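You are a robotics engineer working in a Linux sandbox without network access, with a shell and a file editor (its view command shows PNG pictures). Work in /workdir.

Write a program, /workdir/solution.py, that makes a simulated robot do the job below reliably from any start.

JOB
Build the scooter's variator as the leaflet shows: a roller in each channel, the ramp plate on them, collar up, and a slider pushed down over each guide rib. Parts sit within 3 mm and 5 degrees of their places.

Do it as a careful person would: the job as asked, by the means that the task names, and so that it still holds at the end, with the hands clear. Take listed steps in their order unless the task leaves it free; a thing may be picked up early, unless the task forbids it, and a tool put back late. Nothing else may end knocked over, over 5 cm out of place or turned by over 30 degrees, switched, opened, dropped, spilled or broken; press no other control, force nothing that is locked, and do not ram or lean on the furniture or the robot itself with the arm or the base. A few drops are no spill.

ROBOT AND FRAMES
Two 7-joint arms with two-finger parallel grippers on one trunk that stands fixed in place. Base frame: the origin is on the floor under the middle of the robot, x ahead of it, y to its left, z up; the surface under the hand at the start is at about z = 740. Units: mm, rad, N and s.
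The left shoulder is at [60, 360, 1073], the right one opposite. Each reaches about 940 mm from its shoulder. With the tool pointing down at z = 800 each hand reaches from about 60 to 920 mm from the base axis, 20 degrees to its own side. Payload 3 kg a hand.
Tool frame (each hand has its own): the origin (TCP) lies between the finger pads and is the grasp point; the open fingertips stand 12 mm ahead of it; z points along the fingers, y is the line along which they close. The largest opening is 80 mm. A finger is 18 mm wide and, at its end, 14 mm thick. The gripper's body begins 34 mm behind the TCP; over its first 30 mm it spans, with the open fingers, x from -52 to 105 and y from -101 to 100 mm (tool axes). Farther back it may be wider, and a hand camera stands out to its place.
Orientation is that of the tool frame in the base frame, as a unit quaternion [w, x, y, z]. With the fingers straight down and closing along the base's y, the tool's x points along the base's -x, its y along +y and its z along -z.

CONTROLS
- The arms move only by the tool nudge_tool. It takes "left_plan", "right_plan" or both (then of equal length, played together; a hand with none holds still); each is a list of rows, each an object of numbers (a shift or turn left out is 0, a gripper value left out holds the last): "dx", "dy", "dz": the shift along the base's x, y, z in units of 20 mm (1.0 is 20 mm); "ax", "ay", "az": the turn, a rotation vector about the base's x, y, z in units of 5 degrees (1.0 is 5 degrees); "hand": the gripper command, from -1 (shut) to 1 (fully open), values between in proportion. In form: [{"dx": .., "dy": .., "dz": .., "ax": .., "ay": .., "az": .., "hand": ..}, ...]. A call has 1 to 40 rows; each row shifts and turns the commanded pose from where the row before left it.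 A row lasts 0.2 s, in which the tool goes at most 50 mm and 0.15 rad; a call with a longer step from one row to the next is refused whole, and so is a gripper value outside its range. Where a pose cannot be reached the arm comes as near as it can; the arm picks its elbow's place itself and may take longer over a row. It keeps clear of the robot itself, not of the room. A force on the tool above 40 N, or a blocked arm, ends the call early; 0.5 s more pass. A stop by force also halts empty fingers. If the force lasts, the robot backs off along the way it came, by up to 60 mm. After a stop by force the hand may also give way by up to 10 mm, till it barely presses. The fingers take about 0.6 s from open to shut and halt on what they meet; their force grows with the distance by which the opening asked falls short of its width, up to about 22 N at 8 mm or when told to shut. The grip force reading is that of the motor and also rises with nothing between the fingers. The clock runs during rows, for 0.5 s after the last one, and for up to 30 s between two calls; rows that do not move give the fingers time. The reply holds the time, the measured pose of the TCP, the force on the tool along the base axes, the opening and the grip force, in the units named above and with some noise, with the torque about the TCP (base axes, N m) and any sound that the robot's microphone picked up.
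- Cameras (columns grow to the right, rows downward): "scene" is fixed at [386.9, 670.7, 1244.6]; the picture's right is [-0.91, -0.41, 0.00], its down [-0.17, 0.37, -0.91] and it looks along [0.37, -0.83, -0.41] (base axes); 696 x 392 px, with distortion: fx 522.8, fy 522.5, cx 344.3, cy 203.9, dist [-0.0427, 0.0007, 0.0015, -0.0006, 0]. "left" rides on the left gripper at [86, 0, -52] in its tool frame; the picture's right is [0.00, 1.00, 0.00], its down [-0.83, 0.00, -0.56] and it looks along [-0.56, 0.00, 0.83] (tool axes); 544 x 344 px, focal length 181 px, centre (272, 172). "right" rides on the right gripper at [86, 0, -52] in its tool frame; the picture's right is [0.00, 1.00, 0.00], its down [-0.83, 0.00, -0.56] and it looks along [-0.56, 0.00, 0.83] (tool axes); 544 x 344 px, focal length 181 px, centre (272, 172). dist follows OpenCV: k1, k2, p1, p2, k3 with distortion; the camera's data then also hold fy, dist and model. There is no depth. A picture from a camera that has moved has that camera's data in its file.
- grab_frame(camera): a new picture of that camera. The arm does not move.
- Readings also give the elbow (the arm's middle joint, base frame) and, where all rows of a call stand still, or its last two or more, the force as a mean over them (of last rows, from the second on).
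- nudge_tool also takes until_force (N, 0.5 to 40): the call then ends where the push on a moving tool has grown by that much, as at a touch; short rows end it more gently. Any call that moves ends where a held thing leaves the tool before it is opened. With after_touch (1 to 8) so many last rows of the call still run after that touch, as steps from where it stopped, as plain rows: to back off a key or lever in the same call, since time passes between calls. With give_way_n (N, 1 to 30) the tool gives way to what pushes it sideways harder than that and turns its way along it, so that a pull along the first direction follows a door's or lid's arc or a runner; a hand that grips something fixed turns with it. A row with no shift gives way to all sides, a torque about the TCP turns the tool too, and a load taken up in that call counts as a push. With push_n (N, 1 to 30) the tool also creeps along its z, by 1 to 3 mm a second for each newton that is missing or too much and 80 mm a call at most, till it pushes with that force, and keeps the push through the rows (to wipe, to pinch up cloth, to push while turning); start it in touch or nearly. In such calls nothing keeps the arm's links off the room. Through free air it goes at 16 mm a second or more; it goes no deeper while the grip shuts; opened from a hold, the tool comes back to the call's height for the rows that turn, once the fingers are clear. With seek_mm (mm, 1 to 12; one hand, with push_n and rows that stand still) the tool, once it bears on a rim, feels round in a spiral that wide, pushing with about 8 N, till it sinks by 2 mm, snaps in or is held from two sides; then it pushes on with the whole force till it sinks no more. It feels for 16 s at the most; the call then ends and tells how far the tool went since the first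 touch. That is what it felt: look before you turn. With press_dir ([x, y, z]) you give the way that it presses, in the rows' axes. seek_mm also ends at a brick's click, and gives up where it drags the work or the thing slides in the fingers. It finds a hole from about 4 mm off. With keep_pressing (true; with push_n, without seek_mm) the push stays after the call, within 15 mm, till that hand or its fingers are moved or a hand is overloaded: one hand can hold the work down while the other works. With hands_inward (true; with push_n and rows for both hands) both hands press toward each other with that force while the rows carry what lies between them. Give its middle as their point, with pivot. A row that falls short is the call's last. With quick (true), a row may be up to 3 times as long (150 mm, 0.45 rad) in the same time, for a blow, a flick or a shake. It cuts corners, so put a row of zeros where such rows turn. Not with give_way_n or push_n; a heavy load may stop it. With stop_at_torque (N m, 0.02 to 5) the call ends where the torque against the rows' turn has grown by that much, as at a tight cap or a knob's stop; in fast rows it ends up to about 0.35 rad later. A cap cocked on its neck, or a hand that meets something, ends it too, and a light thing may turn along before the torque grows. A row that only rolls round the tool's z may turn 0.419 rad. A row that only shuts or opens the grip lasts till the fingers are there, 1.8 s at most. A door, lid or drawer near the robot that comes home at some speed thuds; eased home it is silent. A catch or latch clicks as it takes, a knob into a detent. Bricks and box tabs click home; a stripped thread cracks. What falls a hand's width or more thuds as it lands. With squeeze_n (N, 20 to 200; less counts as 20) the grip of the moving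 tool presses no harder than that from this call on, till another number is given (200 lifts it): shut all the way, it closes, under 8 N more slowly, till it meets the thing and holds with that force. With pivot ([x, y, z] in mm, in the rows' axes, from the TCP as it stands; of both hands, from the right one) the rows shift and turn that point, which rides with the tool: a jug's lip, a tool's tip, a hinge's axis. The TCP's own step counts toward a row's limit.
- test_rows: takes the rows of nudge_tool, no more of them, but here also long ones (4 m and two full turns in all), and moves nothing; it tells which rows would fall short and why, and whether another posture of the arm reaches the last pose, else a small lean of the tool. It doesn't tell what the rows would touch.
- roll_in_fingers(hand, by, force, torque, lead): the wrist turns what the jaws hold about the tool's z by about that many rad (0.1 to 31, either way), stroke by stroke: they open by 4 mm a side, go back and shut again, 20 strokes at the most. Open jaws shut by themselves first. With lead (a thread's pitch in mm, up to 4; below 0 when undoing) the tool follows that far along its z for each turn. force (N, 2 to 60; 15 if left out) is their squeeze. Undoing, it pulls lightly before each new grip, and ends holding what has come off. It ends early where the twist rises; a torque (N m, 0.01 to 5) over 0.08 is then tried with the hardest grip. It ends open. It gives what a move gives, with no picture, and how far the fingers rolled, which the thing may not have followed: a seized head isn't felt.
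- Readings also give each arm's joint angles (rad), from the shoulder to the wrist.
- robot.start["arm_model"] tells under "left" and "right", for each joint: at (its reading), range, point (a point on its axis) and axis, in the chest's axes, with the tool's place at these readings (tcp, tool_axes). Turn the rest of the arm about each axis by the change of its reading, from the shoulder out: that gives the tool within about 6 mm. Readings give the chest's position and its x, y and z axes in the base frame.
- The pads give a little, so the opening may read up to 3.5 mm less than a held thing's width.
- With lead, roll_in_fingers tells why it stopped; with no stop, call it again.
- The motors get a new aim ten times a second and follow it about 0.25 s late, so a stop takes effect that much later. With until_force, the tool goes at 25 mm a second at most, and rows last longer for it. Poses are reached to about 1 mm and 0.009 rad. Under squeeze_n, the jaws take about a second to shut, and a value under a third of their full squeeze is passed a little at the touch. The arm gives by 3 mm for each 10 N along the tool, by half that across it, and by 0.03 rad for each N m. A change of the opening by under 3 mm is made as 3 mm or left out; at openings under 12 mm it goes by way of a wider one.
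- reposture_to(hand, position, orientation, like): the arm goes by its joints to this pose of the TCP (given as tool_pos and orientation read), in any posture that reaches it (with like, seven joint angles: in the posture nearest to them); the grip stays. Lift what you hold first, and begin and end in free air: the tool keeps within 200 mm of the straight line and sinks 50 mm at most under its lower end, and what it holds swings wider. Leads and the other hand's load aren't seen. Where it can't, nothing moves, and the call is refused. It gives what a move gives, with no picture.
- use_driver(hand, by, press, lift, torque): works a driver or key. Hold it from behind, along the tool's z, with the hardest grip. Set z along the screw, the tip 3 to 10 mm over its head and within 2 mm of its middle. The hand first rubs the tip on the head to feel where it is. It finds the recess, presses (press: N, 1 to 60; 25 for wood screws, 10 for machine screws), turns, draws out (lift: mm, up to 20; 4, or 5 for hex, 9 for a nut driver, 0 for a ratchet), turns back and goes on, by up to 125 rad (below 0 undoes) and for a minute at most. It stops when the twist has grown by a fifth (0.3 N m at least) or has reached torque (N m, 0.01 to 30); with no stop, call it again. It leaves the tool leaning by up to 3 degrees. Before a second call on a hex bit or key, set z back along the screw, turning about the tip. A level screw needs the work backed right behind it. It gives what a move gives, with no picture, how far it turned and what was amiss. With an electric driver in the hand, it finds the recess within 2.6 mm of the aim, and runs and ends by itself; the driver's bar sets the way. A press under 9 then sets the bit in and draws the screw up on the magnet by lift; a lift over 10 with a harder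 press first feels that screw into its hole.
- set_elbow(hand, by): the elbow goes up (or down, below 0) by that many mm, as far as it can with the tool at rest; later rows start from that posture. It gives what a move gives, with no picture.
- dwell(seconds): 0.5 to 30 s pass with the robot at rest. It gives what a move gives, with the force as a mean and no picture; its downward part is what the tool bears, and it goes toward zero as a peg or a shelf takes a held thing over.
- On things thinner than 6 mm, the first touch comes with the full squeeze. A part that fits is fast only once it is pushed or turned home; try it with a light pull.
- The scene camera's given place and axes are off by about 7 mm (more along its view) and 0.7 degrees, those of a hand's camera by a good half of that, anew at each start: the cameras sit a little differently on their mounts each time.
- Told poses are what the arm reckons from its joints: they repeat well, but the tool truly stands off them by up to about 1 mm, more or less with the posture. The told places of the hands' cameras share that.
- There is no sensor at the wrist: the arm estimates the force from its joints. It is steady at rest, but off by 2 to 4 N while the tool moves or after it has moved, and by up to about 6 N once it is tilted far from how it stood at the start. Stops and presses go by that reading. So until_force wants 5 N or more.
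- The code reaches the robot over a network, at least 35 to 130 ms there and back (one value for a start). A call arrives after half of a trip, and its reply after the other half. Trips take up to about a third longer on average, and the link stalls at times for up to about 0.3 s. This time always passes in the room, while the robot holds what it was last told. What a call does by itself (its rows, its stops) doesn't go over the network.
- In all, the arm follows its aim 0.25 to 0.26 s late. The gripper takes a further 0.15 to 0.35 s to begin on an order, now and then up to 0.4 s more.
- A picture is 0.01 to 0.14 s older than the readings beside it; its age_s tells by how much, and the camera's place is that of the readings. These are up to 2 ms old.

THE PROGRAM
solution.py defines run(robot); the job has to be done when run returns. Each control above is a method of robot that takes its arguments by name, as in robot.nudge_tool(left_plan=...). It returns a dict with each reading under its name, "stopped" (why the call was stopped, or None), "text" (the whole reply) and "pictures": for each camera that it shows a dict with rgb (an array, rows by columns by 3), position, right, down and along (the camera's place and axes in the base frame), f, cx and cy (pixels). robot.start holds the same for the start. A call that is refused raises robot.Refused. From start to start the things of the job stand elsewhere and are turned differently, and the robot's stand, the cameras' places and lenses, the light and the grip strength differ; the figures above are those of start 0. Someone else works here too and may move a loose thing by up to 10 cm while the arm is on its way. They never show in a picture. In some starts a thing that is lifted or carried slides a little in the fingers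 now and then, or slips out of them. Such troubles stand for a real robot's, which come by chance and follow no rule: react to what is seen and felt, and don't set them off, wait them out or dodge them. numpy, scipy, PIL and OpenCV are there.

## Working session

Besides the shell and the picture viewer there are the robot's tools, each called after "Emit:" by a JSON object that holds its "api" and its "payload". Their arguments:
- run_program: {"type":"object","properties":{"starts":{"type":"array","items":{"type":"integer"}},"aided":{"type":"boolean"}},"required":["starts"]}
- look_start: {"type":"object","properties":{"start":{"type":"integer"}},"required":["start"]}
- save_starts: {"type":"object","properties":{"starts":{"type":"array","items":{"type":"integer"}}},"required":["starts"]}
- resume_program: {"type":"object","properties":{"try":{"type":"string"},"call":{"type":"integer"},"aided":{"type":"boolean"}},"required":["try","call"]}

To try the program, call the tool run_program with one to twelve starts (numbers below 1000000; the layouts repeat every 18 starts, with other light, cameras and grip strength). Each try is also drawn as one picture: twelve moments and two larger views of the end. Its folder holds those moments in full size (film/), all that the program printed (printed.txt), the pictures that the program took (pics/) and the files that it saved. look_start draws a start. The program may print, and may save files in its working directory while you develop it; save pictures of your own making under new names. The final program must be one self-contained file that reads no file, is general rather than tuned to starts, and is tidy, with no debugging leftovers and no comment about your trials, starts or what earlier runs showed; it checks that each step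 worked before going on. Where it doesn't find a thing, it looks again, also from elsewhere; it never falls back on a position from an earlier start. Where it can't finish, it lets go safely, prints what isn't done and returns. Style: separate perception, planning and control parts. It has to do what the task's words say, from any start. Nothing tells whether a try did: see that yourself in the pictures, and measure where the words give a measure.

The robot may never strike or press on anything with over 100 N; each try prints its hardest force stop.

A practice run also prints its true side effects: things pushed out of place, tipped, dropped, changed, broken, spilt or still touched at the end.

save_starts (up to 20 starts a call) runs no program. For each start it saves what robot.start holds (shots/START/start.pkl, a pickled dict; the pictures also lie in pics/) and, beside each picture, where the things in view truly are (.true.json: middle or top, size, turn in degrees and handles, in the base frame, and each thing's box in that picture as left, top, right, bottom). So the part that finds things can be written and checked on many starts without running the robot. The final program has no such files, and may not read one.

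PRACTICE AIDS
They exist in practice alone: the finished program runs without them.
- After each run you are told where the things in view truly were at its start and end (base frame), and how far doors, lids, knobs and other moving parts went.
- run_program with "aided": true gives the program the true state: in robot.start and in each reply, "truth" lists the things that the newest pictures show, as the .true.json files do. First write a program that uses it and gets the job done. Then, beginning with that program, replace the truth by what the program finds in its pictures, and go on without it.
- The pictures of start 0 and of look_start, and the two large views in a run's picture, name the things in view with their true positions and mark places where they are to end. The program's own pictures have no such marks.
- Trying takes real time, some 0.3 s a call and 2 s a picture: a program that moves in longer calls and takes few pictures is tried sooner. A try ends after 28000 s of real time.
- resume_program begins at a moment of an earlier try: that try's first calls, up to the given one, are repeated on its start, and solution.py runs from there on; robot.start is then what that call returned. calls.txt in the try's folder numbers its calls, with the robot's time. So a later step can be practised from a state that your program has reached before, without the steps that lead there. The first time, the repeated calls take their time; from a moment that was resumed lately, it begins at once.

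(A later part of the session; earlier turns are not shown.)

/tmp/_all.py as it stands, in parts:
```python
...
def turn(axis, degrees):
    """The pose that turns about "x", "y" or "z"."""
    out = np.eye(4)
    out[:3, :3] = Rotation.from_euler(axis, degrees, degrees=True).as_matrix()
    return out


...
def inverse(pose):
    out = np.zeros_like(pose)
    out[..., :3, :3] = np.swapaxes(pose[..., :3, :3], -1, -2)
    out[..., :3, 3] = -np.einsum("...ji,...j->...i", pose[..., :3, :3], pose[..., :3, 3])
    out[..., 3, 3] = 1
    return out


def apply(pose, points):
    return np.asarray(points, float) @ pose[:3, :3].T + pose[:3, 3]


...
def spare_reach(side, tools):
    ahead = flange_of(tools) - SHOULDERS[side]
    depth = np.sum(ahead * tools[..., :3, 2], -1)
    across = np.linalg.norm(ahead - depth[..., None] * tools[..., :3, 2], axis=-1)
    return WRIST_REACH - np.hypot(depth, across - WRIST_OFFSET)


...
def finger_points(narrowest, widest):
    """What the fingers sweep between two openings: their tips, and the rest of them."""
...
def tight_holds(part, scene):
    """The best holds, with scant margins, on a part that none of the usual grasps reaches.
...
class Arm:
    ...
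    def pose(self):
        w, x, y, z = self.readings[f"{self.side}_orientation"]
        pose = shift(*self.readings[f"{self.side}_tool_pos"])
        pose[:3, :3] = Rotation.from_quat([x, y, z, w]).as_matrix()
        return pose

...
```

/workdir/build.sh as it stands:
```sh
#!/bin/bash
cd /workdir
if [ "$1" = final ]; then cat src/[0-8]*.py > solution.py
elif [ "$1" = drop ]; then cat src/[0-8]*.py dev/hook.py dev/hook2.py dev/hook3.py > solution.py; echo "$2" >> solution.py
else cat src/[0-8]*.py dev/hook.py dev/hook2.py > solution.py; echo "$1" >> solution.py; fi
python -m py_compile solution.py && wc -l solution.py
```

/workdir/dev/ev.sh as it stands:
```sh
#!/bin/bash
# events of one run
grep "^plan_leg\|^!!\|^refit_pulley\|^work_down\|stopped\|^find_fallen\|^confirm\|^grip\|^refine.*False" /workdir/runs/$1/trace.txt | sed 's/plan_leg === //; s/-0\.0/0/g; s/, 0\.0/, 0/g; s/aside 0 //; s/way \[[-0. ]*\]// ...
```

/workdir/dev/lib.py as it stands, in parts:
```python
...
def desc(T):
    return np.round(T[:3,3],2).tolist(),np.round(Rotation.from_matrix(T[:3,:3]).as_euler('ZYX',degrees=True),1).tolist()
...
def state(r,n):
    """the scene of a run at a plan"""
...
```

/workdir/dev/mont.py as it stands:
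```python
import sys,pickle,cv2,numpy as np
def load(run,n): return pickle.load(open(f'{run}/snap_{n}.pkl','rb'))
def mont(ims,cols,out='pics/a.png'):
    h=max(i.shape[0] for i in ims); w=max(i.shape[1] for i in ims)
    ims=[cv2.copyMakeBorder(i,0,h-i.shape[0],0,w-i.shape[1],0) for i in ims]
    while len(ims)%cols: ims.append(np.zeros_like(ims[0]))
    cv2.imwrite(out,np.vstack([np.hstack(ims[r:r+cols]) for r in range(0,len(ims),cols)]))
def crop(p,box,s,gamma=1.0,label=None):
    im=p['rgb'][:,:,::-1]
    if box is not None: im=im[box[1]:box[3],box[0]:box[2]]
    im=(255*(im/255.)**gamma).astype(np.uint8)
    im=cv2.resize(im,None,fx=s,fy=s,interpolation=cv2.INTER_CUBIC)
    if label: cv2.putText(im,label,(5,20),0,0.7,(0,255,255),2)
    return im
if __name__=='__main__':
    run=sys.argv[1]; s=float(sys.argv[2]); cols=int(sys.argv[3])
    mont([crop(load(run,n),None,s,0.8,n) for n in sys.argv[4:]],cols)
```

```bash
cd /workdir; grep -B7 -A1 "^!! grip" runs/032_start36/trace.txt | cut -c1-210 | head -40; grep "^refit" runs/032_start36/trace.txt | tail -9; ls runs/032_start36/state*
```

```text
  #398 t795.4 r n6 d[-0.2, -0.3, -26.5]  {'until_force': 10} -> [835.9, -53.9, 804.9] F[1.6, -0.3, 1.3] gap 80.0 0.0 j3 0.2  
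  #400 look right [835.9 -53.9 805. ] roll 18 lean 11 gap 80.0
confirm True ([828.0, -24.9, 762.4], [-50.6, -0.0, 0.0]) sup 0.69 
  #401 t797.7 r n3 d[-0.2, -0.1, -11.1]  {'until_force': 8} -> [835.8, -54.1, 793.7] F[1.7, 1.5, 0.9] gap 80.0 0.0 j3 0.2  
  #402 t799.4 r n6 d[0.0, 0.0, -14.0]  {'until_force': 8} -> [835.8, -54.7, 779.8] F[0.8, 2.0, -0.6] gap 80.0 0.0 j3 0.2  
  #403 t801.3 r n3 d[0.0, 0.0, 0.0] [0.0]  -> [836.4, -53.3, 784.4] F[3.9, 4.8, 3.3] gap 0.0 30.2 j3 0.2  
  #404 t804.1 r n3 d[0.0, 0.0, 0.0] [6.5]  -> [836.5, -54.0, 784.9] F[5.4, 2.8, -1.9] gap 5.9 0.1 j3 0.2  
!! grip the fingers did not get hold of the slider
!! assemble the fingers did not get hold of the slider
--
  #441 t898.3 r n7 d[-0.3, 0.0, -35.0]  {'until_force': 10} -> [821.4, -17.6, 809.7] F[1.6, -1.6, -0.3] gap 46.7 0.1 j3 0.5  
  #443 look right [821.5 -17.7 809.8] roll 21 lean 11 gap 46.7
confirm True ([827.2, -25.3, 762.6], [-49.7, -0.0, 0.0]) sup 0.30 
  #444 t900.6 r n3 d[0.4, -0.3, -11.7]  {'until_force': 8} -> [821.6, -17.9, 797.6] F[1.6, -1.3, -0.3] gap 46.7 0.0 j3 0.5  
  #445 t902.4 r n6 d[0.0, 0.0, -14.0]  {'until_force': 8} -> [822.3, -18.1, 787.9] F[2.7, 0.4, 4.0] gap 46.7 0.1 j3 0.5  
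  #446 t904.1 r n3 d[0.0, 0.0, 0.0] [0.0]  -> [822.9, -19.7, 787.3] F[15.9, 5.1, -0.4] gap 0.0 31.9 j3 0.5  
  #447 t906.3 r n3 d[0.0, 0.0, 0.0] [6.5]  -> [822.1, -20.2, 788.4] F[0.7, 0.0, -2.1] gap 6.0 0.0 j3 0.5  
!! grip the fingers did not get hold of the slider
!! assemble the fingers did not get hold of the slider
--
  #485 t1003.1 r n7 d[0.2, -0.0, -33.3]  {'until_force': 10} -> [816.5, -12.2, 810.5] F[2.1, 0.8, 0.4] gap 62.7 0.1 j3 0.3  
  #487 look right [816.5 -12.2 810.6] roll 24 lean 10 gap 62.7
confirm True ([826.0, -25.6, 762.7], [-50.3, -0.0, 0.0]) sup 0.34 
  #488 t1005.4 r n3 d[0.7, -0.2, -10.8]  {'until_force': 8} -> [817.2, -12.7, 799.7] F[2.1, 1.6, 0.9] gap 62.7 0.1 j3 0.3  
  #489 t1007.1 r n6 d[0.0, 0.0, -14.0]  {'until_force': 8} -> [817.7, -12.4, 788.5] F[1.4, 1.7, 5.6] gap 62.7 0.0 j3 0.3  
  #490 t1009.1 r n3 d[0.0, 0.0, 0.0] [0.0]  -> [818.7, -13.5, 788.7] F[15.1, 6.8, 0.0] gap 0.0 31.7 j3 0.3  
  #491 t1011.5 r n3 d[0.0, 0.0, 0.0] [6.5]  -> [817.9, -13.7, 788.7] F[0.8, 1.2, -0.1] gap 6.0 0.1 j3 0.3  
!! grip the fingers did not get hold of the slider
!! assemble the fingers did not get hold of the slider
--
  #555 look left [822.7  15.4 799. ] roll 78 lean -49 gap 24.7
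confirm True ([818.8, -31.6, 761.7], [-2.9, 0.0, -90.0]) sup 0.27 
  #556 t1176.8 l n3 d[-0.6, 0.4, -11.5]  {'until_force': 8} -> [821.8, 15.4, 787.1] F[-0.4, -0.8, 2.4] gap 24.7 0.2 j3 0.4  
  #557 t1178.8 l n6 d[0.0, 0.0, -14.0]  {'until_force': 8} -> [821.8, 15.3, 773.0] F[-1.4, -1.4, 2.3] gap 24.7 0.0 j3 0.4  
  #558 t1181.5 l n11 d[-1.5, -28.0, 0.0]  {'until_force': 8} -> [821.5, -10.4, 772.5] F[2.1, 4.0, -2.2] gap 24.6 0.0 j3 0.4  
  #559 t1183.1 l n3 d[0.0, 0.0, 0.0] [0.0]  -> [821.2, -12.5, 772.6] F[0.3, -0.6, -0.4] gap 0.0 31.8 j3 0.4  
  #560 t1184.6 l n3 d[0.0, 0.0, 0.0] [6.5]  -> [821.2, -12.5, 772.6] F[0.4, -0.6, -0.2] gap 6.0 0.1 j3 0.4  
!! grip the fingers did not get hold of the slider
  #561 t1187.4 l n11 d[1.5, 28.0, 2.0]   -> [822.5, 15.3, 775.3] F[-1.8, -2.1, -1.0] gap 6.0 0.0 j3 0.4  
refit_pulley True ([768.6, -50.1, 754.1], [59.7, -0.0, 0.0]) sup 0.73 (1.5s)
refit_pulley True ([768.1, -48.7, 752.5], [60.1, -0.0, 0.0]) sup 0.59 (1.6s)
refit_pulley True ([767.9, -50.4, 753.6], [40.8, -0.0, 0.0]) sup 0.55 (3.0s)
refit_pulley True ([766.3, -50.7, 753.5], [43.0, -0.0, 0.0]) sup 0.65 (3.2s)
refit_pulley True ([765.8, -51.1, 753.7], [48.8, -0.0, 0.0]) sup 0.62 (3.1s)
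refit_pulley True ([766.1, -51.1, 753.8], [47.9, -0.0, 0.0]) sup 0.68 (3.4s)
refit_pulley True ([766.2, -51.4, 753.7], [48.0, -0.0, 0.0]) sup 0.61 (1.7s)
refit_pulley True ([766.1, -51.4, 753.4], [47.7, -0.0, 0.0]) sup 0.64 (3.1s)
refit_pulley True ([766.0, -51.4, 753.5], [47.7, -0.0, 0.0]) sup 0.65 (3.2s)
runs/032_start36/state_077.pkl
runs/032_start36/state_104.pkl
runs/032_start36/state_125.pkl
runs/032_start36/state_144.pkl
runs/032_start36/state_165.pkl
runs/032_start36/state_184.pkl
runs/032_start36/state_230.pkl
runs/032_start36/state_256.pkl
runs/032_start36/state_287.pkl
runs/032_start36/state_334.pkl
runs/032_start36/state_356.pkl
runs/032_start36/state_375.pkl
runs/032_start36/state_396.pkl
runs/032_start36/state_437.pkl
runs/032_start36/state_481.pkl
runs/032_start36/state_530.pkl
runs/032_start36/state_551.pkl
runs/032_start36/state_593.pkl
runs/032_start36/state_614.pkl
runs/032_start36/state_634.pkl
runs/032_start36/state_654.pkl
runs/032_start36/state_672.pkl
```

```bash
cd /workdir; ./build.sh "MOST_IN_A_ROW=8"
```

```text
2104 solution.py
```

Emit:
{"api": "run_program", "payload": {"starts": [112,113,114,115,116,117,118,119,120,121,122,124], "aided": true}}

```text
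start 112: the program ran to its end; ended at 605 s after 326 calls; force stops 0; side effects: none; picture: runs/035_start112/film.png
truly, at the start (base frame, mm): roller weight middle [799.0, 255.0, 768.0], turned -90.0 degrees; roller weight middle [799.0, 200.0, 768.0], turned -90.0 degrees; roller weight middle [799.0, 145.0, 768.0], turned -90.0 degrees; roller weight middle [719.0, 255.0, 768.0], turned -90.0 degrees; roller weight middle [719.0, 200.0, 768.0], turned -90.0 degrees; roller weight middle [719.0, 145.0, 768.0], turned -90.0 degrees; ramp plate middle [804.0, -115.0, 771.0], turned -50.0 degrees; guide slider middle [600.0, 133.0, 762.0], turned 133.0 degrees; guide slider middle [682.0, -176.0, 762.0], turned 41.0 degrees; guide slider middle [771.0, -21.0, 762.0], turned 22.0 degrees; variator pulley middle [769.0, 50.0, 799.0], turned -90.0 degrees; variator board middle [744.0, 50.0, 780.0], turned -90.0 degrees
truly, at the end (base frame, mm): ramp plate middle [769.0, 50.0, 814.0], turned -90.0 degrees; guide slider middle [788.0, 83.0, 810.0], turned 61.0 degrees; guide slider middle [731.0, 50.0, 810.0], turned -180.0 degrees; guide slider middle [788.0, 17.0, 810.0], turned -60.0 degrees
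The variator is built.
calls 326 real 653 cpu 77

start 113: the program ran to its end; ended at 654 s after 348 calls; force stops 0; side effects: none; picture: runs/035_start113/film.png
truly, at the start (base frame, mm): roller weight middle [799.0, 255.0, 768.0], turned -90.0 degrees; roller weight middle [799.0, 200.0, 768.0], turned -90.0 degrees; roller weight middle [799.0, 145.0, 768.0], turned -90.0 degrees; roller weight middle [719.0, 255.0, 768.0], turned -90.0 degrees; roller weight middle [719.0, 200.0, 768.0], turned -90.0 degrees; roller weight middle [719.0, 145.0, 768.0], turned -90.0 degrees; ramp plate middle [804.0, -115.0, 771.0], turned -50.0 degrees; guide slider middle [618.0, -189.0, 762.0], turned 178.0 degrees; guide slider middle [636.0, 212.0, 762.0], turned 104.0 degrees; guide slider middle [760.0, -248.0, 746.0], turned 123.0 degrees; variator pulley middle [769.0, 50.0, 799.0], turned -90.0 degrees; variator board middle [744.0, 50.0, 780.0], turned -90.0 degrees
truly, at the end (base frame, mm): ramp plate middle [769.0, 50.0, 814.0], turned -90.0 degrees; guide slider middle [731.0, 50.0, 810.0], turned -179.0 degrees; guide slider middle [788.0, 83.0, 810.0], turned 60.0 degrees; guide slider middle [788.0, 16.0, 810.0], turned -60.0 degrees
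The variator is built.
calls 348 real 722 cpu 85

start 114: the program ran to its end; ended at 635 s after 339 calls; force stops 0; side effects: none; picture: runs/035_start114/film.png
truly, at the start (base frame, mm): roller weight middle [799.0, 155.0, 768.0], turned -90.0 degrees; roller weight middle [799.0, 100.0, 768.0], turned -90.0 degrees; roller weight middle [799.0, 45.0, 768.0], turned -90.0 degrees; roller weight middle [719.0, 155.0, 768.0], turned -90.0 degrees; roller weight middle [719.0, 100.0, 768.0], turned -90.0 degrees; roller weight middle [719.0, 45.0, 768.0], turned -90.0 degrees; ramp plate middle [804.0, -215.0, 771.0], turned -50.0 degrees; guide slider middle [691.0, -53.0, 762.0], turned 130.0 degrees; guide slider middle [621.0, 117.0, 762.0], turned -10.0 degrees; guide slider middle [619.0, -312.0, 762.0], turned -130.0 degrees; variator pulley middle [769.0, -50.0, 799.0], turned -90.0 degrees; variator board middle [744.0, -50.0, 780.0], turned -90.0 degrees
truly, at the end (base frame, mm): roller weight middle [769.0, -24.0, 798.0], turned -92.0 degrees; roller weight middle [747.0, -38.0, 798.0], turned -31.0 degrees; ramp plate middle [769.0, -50.0, 814.0], turned 31.0 degrees; guide slider middle [731.0, -50.0, 810.0], turned -179.0 degrees; guide slider middle [788.0, -17.0, 810.0], turned 60.0 degrees; guide slider middle [788.0, -83.0, 810.0], turned -60.0 degrees
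The variator is built.
calls 339 real 688 cpu 82

start 115: the program ran to its end; ended at 678 s after 347 calls; force stops 0; side effects: none; picture: runs/035_start115/film.png
truly, at the start (base frame, mm): roller weight middle [799.0, 155.0, 768.0], turned -90.0 degrees; roller weight middle [799.0, 100.0, 768.0], turned -90.0 degrees; roller weight middle [799.0, 45.0, 768.0], turned -90.0 degrees; roller weight middle [719.0, 155.0, 768.0], turned -90.0 degrees; roller weight middle [719.0, 100.0, 768.0], turned -90.0 degrees; roller weight middle [719.0, 45.0, 768.0], turned -90.0 degrees; ramp plate middle [804.0, -215.0, 771.0], turned -50.0 degrees; guide slider middle [630.0, -305.0, 762.0], turned -102.0 degrees; guide slider middle [890.0, -214.0, 762.0], turned -31.0 degrees; guide slider middle [575.0, -68.0, 746.0], turned -12.0 degrees; variator pulley middle [769.0, -50.0, 799.0], turned -90.0 degrees; variator board middle [744.0, -50.0, 780.0], turned -90.0 degrees
truly, at the end (base frame, mm): roller weight middle [746.0, -36.0, 798.0], turned -29.0 degrees; roller weight middle [769.0, -23.0, 798.0], turned -92.0 degrees; roller weight middle [792.0, -37.0, 798.0], turned 30.0 degrees; roller weight middle [791.0, -63.0, 798.0], turned 147.0 degrees; roller weight middle [769.0, -76.0, 798.0], turned -91.0 degrees; roller weight middle [746.0, -63.0, 798.0], turned -153.0 degrees; ramp plate middle [769.0, -49.0, 814.0], turned 29.0 degrees; guide slider middle [732.0, -49.0, 810.0], turned 179.0 degrees; guide slider middle [787.0, -83.0, 810.0], turned -62.0 degrees; guide slider middle [789.0, -17.0, 810.0], turned 60.0 degrees
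The variator is built.
calls 347 real 731 cpu 83

start 116: the program ran to its end; ended at 636 s after 353 calls; force stops 0; side effects: none; picture: runs/035_start116/film.png
truly, at the start (base frame, mm): roller weight middle [799.0, 55.0, 768.0], turned -90.0 degrees; roller weight middle [799.0, 0.0, 768.0], turned -90.0 degrees; roller weight middle [799.0, -55.0, 768.0], turned -90.0 degrees; roller weight middle [719.0, 55.0, 768.0], turned -90.0 degrees; roller weight middle [719.0, 0.0, 768.0], turned -90.0 degrees; roller weight middle [719.0, -55.0, 768.0], turned -90.0 degrees; ramp plate middle [804.0, -315.0, 771.0], turned -50.0 degrees; guide slider middle [564.0, -408.0, 748.0], turned 108.0 degrees; guide slider middle [710.0, -410.0, 762.0], turned -64.0 degrees; guide slider middle [670.0, -24.0, 762.0], turned 154.0 degrees; variator pulley middle [769.0, -150.0, 799.0], turned -90.0 degrees
truly, at the end (base frame, mm): roller weight middle [747.0, -137.0, 798.0], turned 150.0 degrees; ramp plate middle [769.0, -150.0, 814.0], turned -91.0 degrees; guide slider middle [731.0, -150.0, 810.0], turned 180.0 degrees; guide slider middle [788.0, -184.0, 810.0], turned -60.0 degrees; guide slider middle [789.0, -117.0, 810.0], turned 59.0 degrees
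The variator is built.
calls 353 real 720 cpu 88

start 117: the program ran to its end; ended at 1035 s after 515 calls; force stops 0; side effects: none; picture: runs/035_start117/film.png
truly, at the start (base frame, mm): roller weight middle [799.0, 205.0, 768.0], turned -90.0 degrees; roller weight middle [799.0, 150.0, 768.0], turned -90.0 degrees; roller weight middle [799.0, 95.0, 768.0], turned -90.0 degrees; roller weight middle [719.0, 205.0, 768.0], turned -90.0 degrees; roller weight middle [719.0, 150.0, 768.0], turned -90.0 degrees; roller weight middle [719.0, 95.0, 768.0], turned -90.0 degrees; ramp plate middle [804.0, -165.0, 771.0], turned -50.0 degrees; guide slider middle [676.0, 25.0, 762.0], turned -31.0 degrees; guide slider middle [617.0, -256.0, 762.0], turned -175.0 degrees; guide slider middle [699.0, -161.0, 762.0], turned 7.0 degrees
truly, at the end (base frame, mm): ramp plate middle [770.0, 0.0, 814.0], turned -88.0 degrees; guide slider middle [787.0, 33.0, 810.0], turned 61.0 degrees; guide slider middle [789.0, -32.0, 810.0], turned -58.0 degrees; guide slider middle [731.0, -2.0, 810.0], turned -178.0 degrees
Setback: the slider did not go over its rib.
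Setback: the slider did not go down its rib.
Setback: the slider did not go down its rib.
The variator is built.
calls 515 real 1073 cpu 113

start 118: the program ran to its end; ended at 658 s after 343 calls; force stops 0; side effects: none; picture: runs/035_start118/film.png
truly, at the start (base frame, mm): roller weight middle [799.0, 205.0, 768.0], turned -90.0 degrees; roller weight middle [799.0, 150.0, 768.0], turned -90.0 degrees; roller weight middle [799.0, 95.0, 768.0], turned -90.0 degrees; roller weight middle [719.0, 205.0, 768.0], turned -90.0 degrees; roller weight middle [719.0, 150.0, 768.0], turned -90.0 degrees; roller weight middle [719.0, 95.0, 768.0], turned -90.0 degrees; ramp plate middle [804.0, -165.0, 771.0], turned -50.0 degrees; guide slider middle [765.0, 72.0, 762.0], turned -124.0 degrees; guide slider middle [667.0, -119.0, 762.0], turned -172.0 degrees; guide slider middle [887.0, -46.0, 762.0], turned -33.0 degrees; variator pulley middle [769.0, 0.0, 799.0], turned -90.0 degrees
truly, at the end (base frame, mm): ramp plate middle [769.0, -1.0, 814.0], turned -91.0 degrees; guide slider middle [788.0, -34.0, 810.0], turned -61.0 degrees; guide slider middle [731.0, 0.0, 810.0], turned 179.0 degrees; guide slider middle [788.0, 32.0, 810.0], turned 59.0 degrees
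The variator is built.
calls 343 real 756 cpu 90

start 119: the program ran to its end; ended at 1636 s after 729 calls; force stops 0; side effects: none; picture: runs/035_start119/film.png
truly, at the start (base frame, mm): roller weight middle [799.0, 155.0, 768.0], turned -90.0 degrees; roller weight middle [799.0, 100.0, 768.0], turned -90.0 degrees; roller weight middle [799.0, 45.0, 768.0], turned -90.0 degrees; roller weight middle [719.0, 155.0, 768.0], turned -90.0 degrees; roller weight middle [719.0, 100.0, 768.0], turned -90.0 degrees; roller weight middle [719.0, 45.0, 768.0], turned -90.0 degrees; ramp plate middle [804.0, -215.0, 771.0], turned -50.0 degrees; guide slider middle [628.0, -40.0, 762.0], turned 155.0 degrees; guide slider middle [860.0, -20.0, 762.0], turned -97.0 degrees; guide slider middle [639.0, -173.0, 762.0], turned -102.0 degrees; variator pulley middle [769.0, -50.0, 799.0], turned -90.0 degrees; variator board middle [744.0, -50.0, 780.0], turned -90.0 degrees
truly, at the end (base frame, mm): ramp plate middle [770.0, -50.0, 814.0], turned -89.0 degrees; guide slider middle [731.0, -51.0, 810.0], turned -179.0 degrees; guide slider middle [933.0, 38.0, 746.0], turned -99.0 degrees; guide slider middle [789.0, -82.0, 810.0], turned -60.0 degrees
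Setback: the roller does not sit in its place.
Setback: the slider is no longer where it was.
Setback: the fingers did not get hold of the slider.
Setback: the fingers did not get hold of the slider.
Setback: the fingers did not get hold of the slider.
Setback: the fingers did not get hold of the slider.
Setback: there is no way to take hold of the slider.
Setback: there is no way to take hold of the slider.
Setback: there is no way to take hold of the slider.
Setback: there is no way to take hold of the slider.
Not done; these are not in their places: 1 of 3 slider(s).
calls 729 real 1557 cpu 322

start 120: the program ran to its end; ended at 1224 s after 559 calls; force stops 0; side effects: none; picture: runs/035_start120/film.png
truly, at the start (base frame, mm): roller weight middle [799.0, 155.0, 768.0], turned -90.0 degrees; roller weight middle [799.0, 100.0, 768.0], turned -90.0 degrees; roller weight middle [799.0, 45.0, 768.0], turned -90.0 degrees; roller weight middle [719.0, 155.0, 768.0], turned -90.0 degrees; roller weight middle [719.0, 100.0, 768.0], turned -90.0 degrees; roller weight middle [719.0, 45.0, 768.0], turned -90.0 degrees; ramp plate middle [804.0, -215.0, 771.0], turned -50.0 degrees; guide slider middle [868.0, 68.0, 762.0], turned 10.0 degrees; guide slider middle [721.0, -187.0, 762.0], turned -164.0 degrees; guide slider middle [821.0, -308.0, 762.0], turned -154.0 degrees; variator pulley middle [769.0, -50.0, 799.0], turned -90.0 degrees
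truly, at the end (base frame, mm): ramp plate middle [769.0, -50.0, 814.0], turned -91.0 degrees; guide slider middle [788.0, -17.0, 810.0], turned 59.0 degrees; guide slider middle [730.0, -50.0, 810.0], turned 180.0 degrees; guide slider middle [788.0, -84.0, 810.0], turned -60.0 degrees
Setback: the roller slipped out of the fingers.
Setback: the roller is no longer where it was.
The variator is built.
calls 559 real 1358 cpu 305

start 121: the program ran to its end; ended at 826 s after 418 calls; force stops 0; side effects: none; picture: runs/035_start121/film.png
truly, at the start (base frame, mm): roller weight middle [799.0, 105.0, 768.0], turned -90.0 degrees; roller weight middle [799.0, 50.0, 768.0], turned -90.0 degrees; roller weight middle [799.0, -5.0, 768.0], turned -90.0 degrees; roller weight middle [719.0, 105.0, 768.0], turned -90.0 degrees; roller weight middle [719.0, 50.0, 768.0], turned -90.0 degrees; roller weight middle [719.0, -5.0, 768.0], turned -90.0 degrees; ramp plate middle [804.0, -265.0, 771.0], turned -50.0 degrees; guide slider middle [622.0, 21.0, 762.0], turned -105.0 degrees; guide slider middle [631.0, -74.0, 762.0], turned 100.0 degrees; guide slider middle [909.0, -231.0, 746.0], turned -135.0 degrees; variator pulley middle [769.0, -100.0, 799.0], turned -90.0 degrees; variator board middle [744.0, -100.0, 780.0], turned -90.0 degrees
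truly, at the end (base frame, mm): roller weight middle [746.0, -88.0, 798.0], turned -28.0 degrees; roller weight middle [747.0, -114.0, 798.0], turned -148.0 degrees; roller weight middle [768.0, -74.0, 798.0], turned -88.0 degrees; roller weight middle [770.0, -126.0, 798.0], turned -88.0 degrees; ramp plate middle [769.0, -100.0, 814.0], turned -89.0 degrees; guide slider middle [789.0, -132.0, 810.0], turned -59.0 degrees; guide slider middle [731.0, -101.0, 810.0], turned -178.0 degrees; guide slider middle [787.0, -65.0, 810.0], turned 62.0 degrees
Setback: the roller slipped out of the fingers.
The variator is built.
calls 418 real 920 cpu 110

start 122: the program ran to its end; ended at 557 s after 303 calls; force stops 0; side effects: none; picture: runs/035_start122/film.png
truly, at the start (base frame, mm): roller weight middle [799.0, 205.0, 768.0], turned -90.0 degrees; roller weight middle [799.0, 150.0, 768.0], turned -90.0 degrees; roller weight middle [799.0, 95.0, 768.0], turned -90.0 degrees; roller weight middle [719.0, 205.0, 768.0], turned -90.0 degrees; roller weight middle [719.0, 150.0, 768.0], turned -90.0 degrees; roller weight middle [719.0, 95.0, 768.0], turned -90.0 degrees; ramp plate middle [804.0, -165.0, 771.0], turned -50.0 degrees; guide slider middle [643.0, -150.0, 762.0], turned 60.0 degrees; guide slider middle [640.0, -199.0, 762.0], turned 47.0 degrees; guide slider middle [644.0, -263.0, 762.0], turned -60.0 degrees; variator pulley middle [769.0, 0.0, 799.0], turned -90.0 degrees
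truly, at the end (base frame, mm): ramp plate middle [769.0, -1.0, 814.0], turned -89.0 degrees; guide slider middle [787.0, 32.0, 810.0], turned 62.0 degrees; guide slider middle [731.0, -2.0, 810.0], turned -177.0 degrees; guide slider middle [789.0, -33.0, 810.0], turned -58.0 degrees
The variator is built.
calls 303 real 628 cpu 68

start 124: the program ran to its end; ended at 1175 s after 552 calls; force stops 0; side effects: none; picture: runs/035_start124/film.png
truly, at the start (base frame, mm): roller weight middle [799.0, 255.0, 768.0], turned -90.0 degrees; roller weight middle [799.0, 200.0, 768.0], turned -90.0 degrees; roller weight middle [799.0, 145.0, 768.0], turned -90.0 degrees; roller weight middle [719.0, 255.0, 768.0], turned -90.0 degrees; roller weight middle [719.0, 200.0, 768.0], turned -90.0 degrees; roller weight middle [719.0, 145.0, 768.0], turned -90.0 degrees; ramp plate middle [804.0, -115.0, 771.0], turned -50.0 degrees; guide slider middle [869.0, 42.0, 762.0], turned -125.0 degrees; guide slider middle [825.0, -207.0, 762.0], turned 69.0 degrees; guide slider middle [599.0, -55.0, 762.0], turned -27.0 degrees; variator pulley middle [769.0, 50.0, 799.0], turned -90.0 degrees; variator board middle [744.0, 50.0, 780.0], turned -90.0 degrees
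truly, at the end (base frame, mm): ramp plate middle [769.0, 50.0, 814.0], turned -91.0 degrees; guide slider middle [788.0, 16.0, 810.0], turned -62.0 degrees; guide slider middle [731.0, 51.0, 810.0], turned 179.0 degrees; guide slider middle [789.0, 83.0, 810.0], turned 58.0 degrees
Setback: the slider did not go down its rib.
Setback: the fingers did not get hold of the slider.
Setback: the fingers did not get hold of the slider.
Setback: the fingers did not get hold of the slider.
The variator is built.
calls 552 real 1218 cpu 175
```

```bash
cd /workdir; for s in 119 124; do echo "## $s"; bash dev/ev.sh 035_start$s 185 | sed -n '/^plate/,$p' | grep -v "^refit\|^confirm True\|^!! assemble"; done
```

```text
## 119
plate right w28 from ([803.9, -215.3, 764.5], [100.0, 0, 0]) seat 0 cost 4.9 lean -0->0 target [769. -50. 807.]  
grip found ([804.1, -215.1, 764.1], [100.1, 0, 0]) held ([0, 0, 18.0], [-150.0, 0, 180.0]) plan [0, 0, 18.0] 
  #336 t693.3 r n9 d[0.0, 0, -14.0]  {'until_force': 8} -> [769.7, -49.4, 836.2] F[-0.3, -0.9, -0.2] gap 27.6 38.9 j3 0.2 stopped in row 8 (right hand):  
work_down True [0.2 0.3 1. ] 
slider right w17 from ([639.2, -173.6, 763.3], [-102.1, 0, 0]) seat 2 cost 5.1 lean -0->-0 target [788. -84. 811.]  
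confirm False ([639.2, -173.6, 763.3], [-102.1, 0, 0]) sup 0.01 
slider right w17 from ([627.8, -40.0, 763.3], [154.5, 0, 0]) seat 1 cost 5.0 lean 0->-0 target [731. -50. 811.]  
grip found ([628.8, -39.7, 763.3], [155.3, 0, 0]) held ([0.3, 0, 13.8], [180.0, 0, 180.0]) plan [0, 0, 13.0] 
work_down True [0.9 0.1 0.2] 
slider right w17 from ([615.9, -219.8, 761.2], [-75.6, -90.0, 0]) seat None cost 20.2 lean -45->45 target [616. -10. 763.]  (6.1s)
grip found ([616.2, -219.3, 761.3], [-75.1, -90.0, 0]) held ([-1.3, 0, 12.7], [0.0, 45.0, 180.0]) plan [-1.0, 0, 11.8] 
slider right w17 from ([616.1, -10.4, 763.2], [179.7, 0, 0]) seat 2 cost 5.1 lean -0->0 target [788. -84. 811.]  
grip found ([615.7, -10.2, 763.3], [179.7, 0, 0]) held ([-0.3, 0, 12.6], [0.0, 0, 180.0]) plan [0, 0, 13.0] 
work_down True [ 0.8  0.4 -0.4] 
slider left w14 aside -30 from ([859.4, -20.7, 763.2], [-96.9, 0, 0]) seat None cost 10.0 lean -24->-24 target [669. -10. 763.]  (9.6s)
!! grip the fingers did not get hold of the slider
slider left w18 aside -29 from ([869.8, -13.4, 778.3], [0.4, 3.0, 93.5]) seat None cost 6.5 lean -34->-34 target [669. -10. 764.]  (21.6s)
!! grip the fingers did not get hold of the slider
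refine slider False ([869.8, -13.4, 778.3], [0.4, 3.0, 93.5]) 
slider left w19 aside -19 from ([866.0, -7.1, 760.3], [-97.5, -90.0, 0]) seat None cost 12.0 lean -27->-27 target [669. -10. 760.]  (9.4s)
!! grip the fingers did not get hold of the slider
refine slider False ([866.0, -7.1, 760.3], [-97.5, -90.0, 0]) (3.5s)
slider left w21 aside -27 from ([886.2, 13.9, 761.0], [-126.9, -90.0, 0]) seat None cost 8.0 lean -44->-44 target [669. -10. 760.]  (10.8s)
!! grip the fingers did not get hold of the slider
refine slider False ([885.4, 13.7, 761.0], [-128.2, -90.0, 0]) (3.1s)
!! plan_leg there is no way to take hold of the slider
!! plan_leg there is no way to take hold of the slider
!! plan_leg there is no way to take hold of the slider
!! plan_leg there is no way to take hold of the slider
## 124
plate right w28 from ([804.0, -114.4, 764.9], [100.1, 0, 0]) seat 0 cost 6.1 lean 6->6 target [769.  50. 807.]  
grip found ([804.0, -114.1, 764.6], [100.2, 0, 0]) held ([0, 0, 17.9], [30.1, 5.2, -177.0]) plan [1.0, 0, 17.9] 
  #216 t379.4 r n13 d[0.0, 0, -8.0]  {'until_force': 6} -> [767.7, 49.6, 825.2] F[0.6, 0.4, -0.4] gap 27.6 38.5 j3 0.2 stopped in row 12 (right hand):  
work_down True [ 1.   0.2 -0.4] 
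slider right w17 from ([824.4, -206.2, 763.7], [68.3, 0, 0]) seat 1 cost 5.6 lean 0->-0 target [730.  51. 811.]  
grip found ([824.5, -206.9, 763.9], [69.9, 0, 0]) held ([0.3, 0, 13.7], [180.0, 0, 180.0]) plan [0, 0, 13.0] 
work_down True [0.5 0.5 1.1] 
slider left w17 from ([599.2, -54.1, 763.6], [-27.0, 0, 0]) seat 0 cost 5.2 lean -0->0 target [788.  84. 811.]  
grip found ([599.8, -55.1, 763.6], [-27.1, 0, 0]) held ([-0.5, 0, 13.6], [0.0, 0, 180.0]) plan [0, 0, 13.0] 
work_down False [0.7 0.7 4.7] 
  #281 t528.5 l n10 d[0.0, 0, -8.0]  {'until_force': 6} -> [600.8, -55.0, 781.8] F[0.3, 2.7, 2.7] gap 16.1 37.4 j3 0.4 stopped in row 6 (left hand):  
slider left w17 from ([599.8, -53.6, 763.6], [-26.1, 0, 0]) seat 0 cost 5.3 lean 0->-0 target [789.  82. 811.]  
grip found ([599.3, -54.2, 763.6], [-27.4, 0, 0]) held ([0.4, 0, 13.8], [180.0, 0, 180.0]) plan [0, 0, 13.0] 
work_down True [-0.6 -0.5  0.5] 
slider left w14 aside -21 from ([868.8, 41.6, 763.0], [-125.5, 0, 0]) seat None cost 6.1 lean -27->-27 target [669.  10. 763.]  (9.4s)
!! grip the fingers did not get hold of the slider
slider left w18 aside -11 from ([879.4, 48.9, 771.6], [-122.4, -88.4, 2.2]) seat None cost 6.5 lean -29->-29 target [669.  10. 760.]  (19.4s)
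!! grip the fingers did not get hold of the slider
refine slider False ([880.4, 52.5, 771.5], [-122.1, -88.4, 2.2]) (4.0s)
slider left w19 aside -28 from ([882.2, 51.2, 760.1], [-120.5, -90.0, 0]) seat None cost 8.0 lean -33->-33 target [669.  10. 760.]  (10.3s)
!! grip the fingers did not get hold of the slider
refine slider False ([881.5, 51.5, 760.1], [-119.8, -90.0, 0]) (3.3s)
slider left w16 aside -30 from ([914.2, 77.7, 748.9], [53.1, 0, -90.0]) seat None cost 9.7 lean -44->-44 target [669.  10. 763.]  (9.3s)
grip found ([913.6, 78.2, 748.8], [53.9, 0, -90.0]) held ([-2.5, 1.4, 17.0], [-69.0, -18.8, 130.0]) plan [-3.1, 1.4, 17.0] 
slider right w12 from ([670.8, 9.9, 763.1], [58.3, 0, -90.0]) seat None cost 20.1 lean -45->45 target [616.  10. 763.]  (6.8s)
grip found ([670.3, 10.9, 763.1], [59.4, 0, -90.0]) held ([2.8, 0, 12.1], [-90.0, 0, 135.0]) plan [3.0, 0, 12.0] 
  #514 t1095.6 r n10 d[0.0, 0, -8.0]  {'until_force': 6} -> [608.9, 9.8, 773.9] F[3.1, 0.7, -0.3] gap 11.5 37.5 j3 0.9 stopped in row 10 (right hand):  
slider left w17 from ([615.3, 9.8, 763.1], [-89.8, 0, 0]) seat 2 cost 6.1 lean 8->8 target [787.  16. 811.]  
grip found ([615.7, 9.5, 763.1], [-90.4, 0, 0]) held ([0.6, 0, 15.0], [180.0, -7.5, 180.0]) plan [0.6, 0, 14.2] 
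work_down True [ 0.4  0.2 -0.3] 
```

```bash
cd /workdir/dev; ls ../runs/035_start119/state* ../runs/035_start124/state* | sed 's/.*start//' | tr '\n' ' '; cat > t69.py <<'E'
from lib import *
r,n=sys.argv[1],int(sys.argv[2])
sc=state(r,n); part=[p for p in sc.loose if p.kind=='slider'][0]; sc.loose=[part]
pickle.dump((sc.board,sc.pulley),open('/tmp/x.pkl','wb'))
print(desc(part.pose),desc(sc.pulley))
H=sorted(tight_holds(part,sc),key=lambda l:l.cost); print(len(H))
seen={}
for l in H:
    T=l.picking_pose; sw=(l.part.pose@l.turn@l.grasp-T)[:3,3]*-1
    tips=apply(T,np.vstack(finger_points(round(l.opening),round(l.opening))[0]))
    key=(l.side,round(abs(l.aside)/6),round(np.degrees(np.arctan2(sw[1],sw[0]))/30))
    if key in seen: continue
    seen[key]=1
    print(l.side,'cost %.1f w %.1f aside %.1f'%(l.cost,l.width,l.aside),'sweep',sw.round(),np.round(Rotation.from_matrix(T[:3,:3]*[-1,1,-1]).as_euler('ZYX',degrees=True)),'in hand',inverse(l.grasp)[:3,3].round(1),'spare %.1f'%(spare_reach(l.side,T)),'tip z %.1f'%(tips[:,2].min()-sc.board[2,3]))
E
grep -n "^plan_leg.*aside -\?[1-9]" ../runs/035_start119/trace.txt | cut -c1-20
```

```text
119/state_082.pkl 119/state_132.pkl 119/state_161.pkl 119/state_181.pkl 119/state_200.pkl 119/state_217.pkl 119/state_238.pkl 119/state_256.pkl 119/state_275.pkl 119/state_294.pkl 119/state_321.pkl 119/state_352.pkl 119/state_389.pkl 119/state_415.pkl 119/state_433.pkl 119/state_453.pkl 119/state_504.pkl 119/state_546.pkl 119/state_596.pkl 119/state_647.pkl 119/state_675.pkl 119/state_700.pkl 119/state_727.pkl 124/state_077.pkl 124/state_096.pkl 124/state_114.pkl 124/state_133.pkl 124/state_155.pkl 124/state_175.pkl 124/state_199.pkl 124/state_230.pkl 124/state_250.pkl 124/state_316.pkl 124/state_340.pkl 124/state_390.pkl 124/state_434.pkl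 124/state_483.pkl 124/state_502.pkl 124/state_523.pkl 146:plan_leg === rol
294:plan_leg === rol
525:plan_leg === sli
578:plan_leg === sli
621:plan_leg === sli
673:plan_leg === sli
```

```bash
cd /workdir; ls; wc -l src/*; cat build.sh; ls dev | tr '\n' ' '
```

```text
__pycache__
build.sh
dev
pics
runs
shots
solution.py
src
start0
    85 src/00_head.py
   252 src/10_shapes.py
   204 src/20_vision.py
   124 src/30_finding.py
   392 src/40_scene.py
   246 src/50_planning.py
   276 src/55_routes.py
   128 src/70_control.py
   303 src/80_job.py
  2010 total
#!/bin/bash
cd /workdir
if [ "$1" = final ]; then cat src/[0-8]*.py > solution.py
elif [ "$1" = drop ]; then cat src/[0-8]*.py dev/hook.py dev/hook2.py dev/hook3.py > solution.py; echo "$2" >> solution.py
else cat src/[0-8]*.py dev/hook.py dev/hook2.py > solution.py; echo "$1" >> solution.py; fi
python -m py_compile solution.py && wc -l solution.py
ba.py ba2.py base.py chk.py e.py e1.py e10.py e2.py e3.py e4.py e5.py e6.py e7.py e8.py e9.py efit.py ev.sh final_v1.py fitf.py fitf2.py fitp.py fitp2.py fitq.py fits.py geo.py hook.py hook2.py hook3.py lib.py mont.py pul.pkl pul2.pkl rect.py sub.py sum.sh t.py t10.py t11.py t12.py t13.py t14.py t15.py t16.py t17.py t18.py t2.py t20.py t21.py t22.py t23.py t24.py t25.py t26.py t27.py t28.py t29.py t3.py t30.py t31.py t32.py t33.py t34.py t35.py t36.py t37.py t38.py t39.py t4.py t40.py t41.py t5.py t50.py t51.py t52.py t53.py t54.py t55.py t56.py t57.py t58.py t59.py t6.py t60.py t61.py t62.py t63.py t64.py t65.py t66.pkl t66.py t67.py t68.py t69.py t7.py t8.py t9.py tr.sh v.py 
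```

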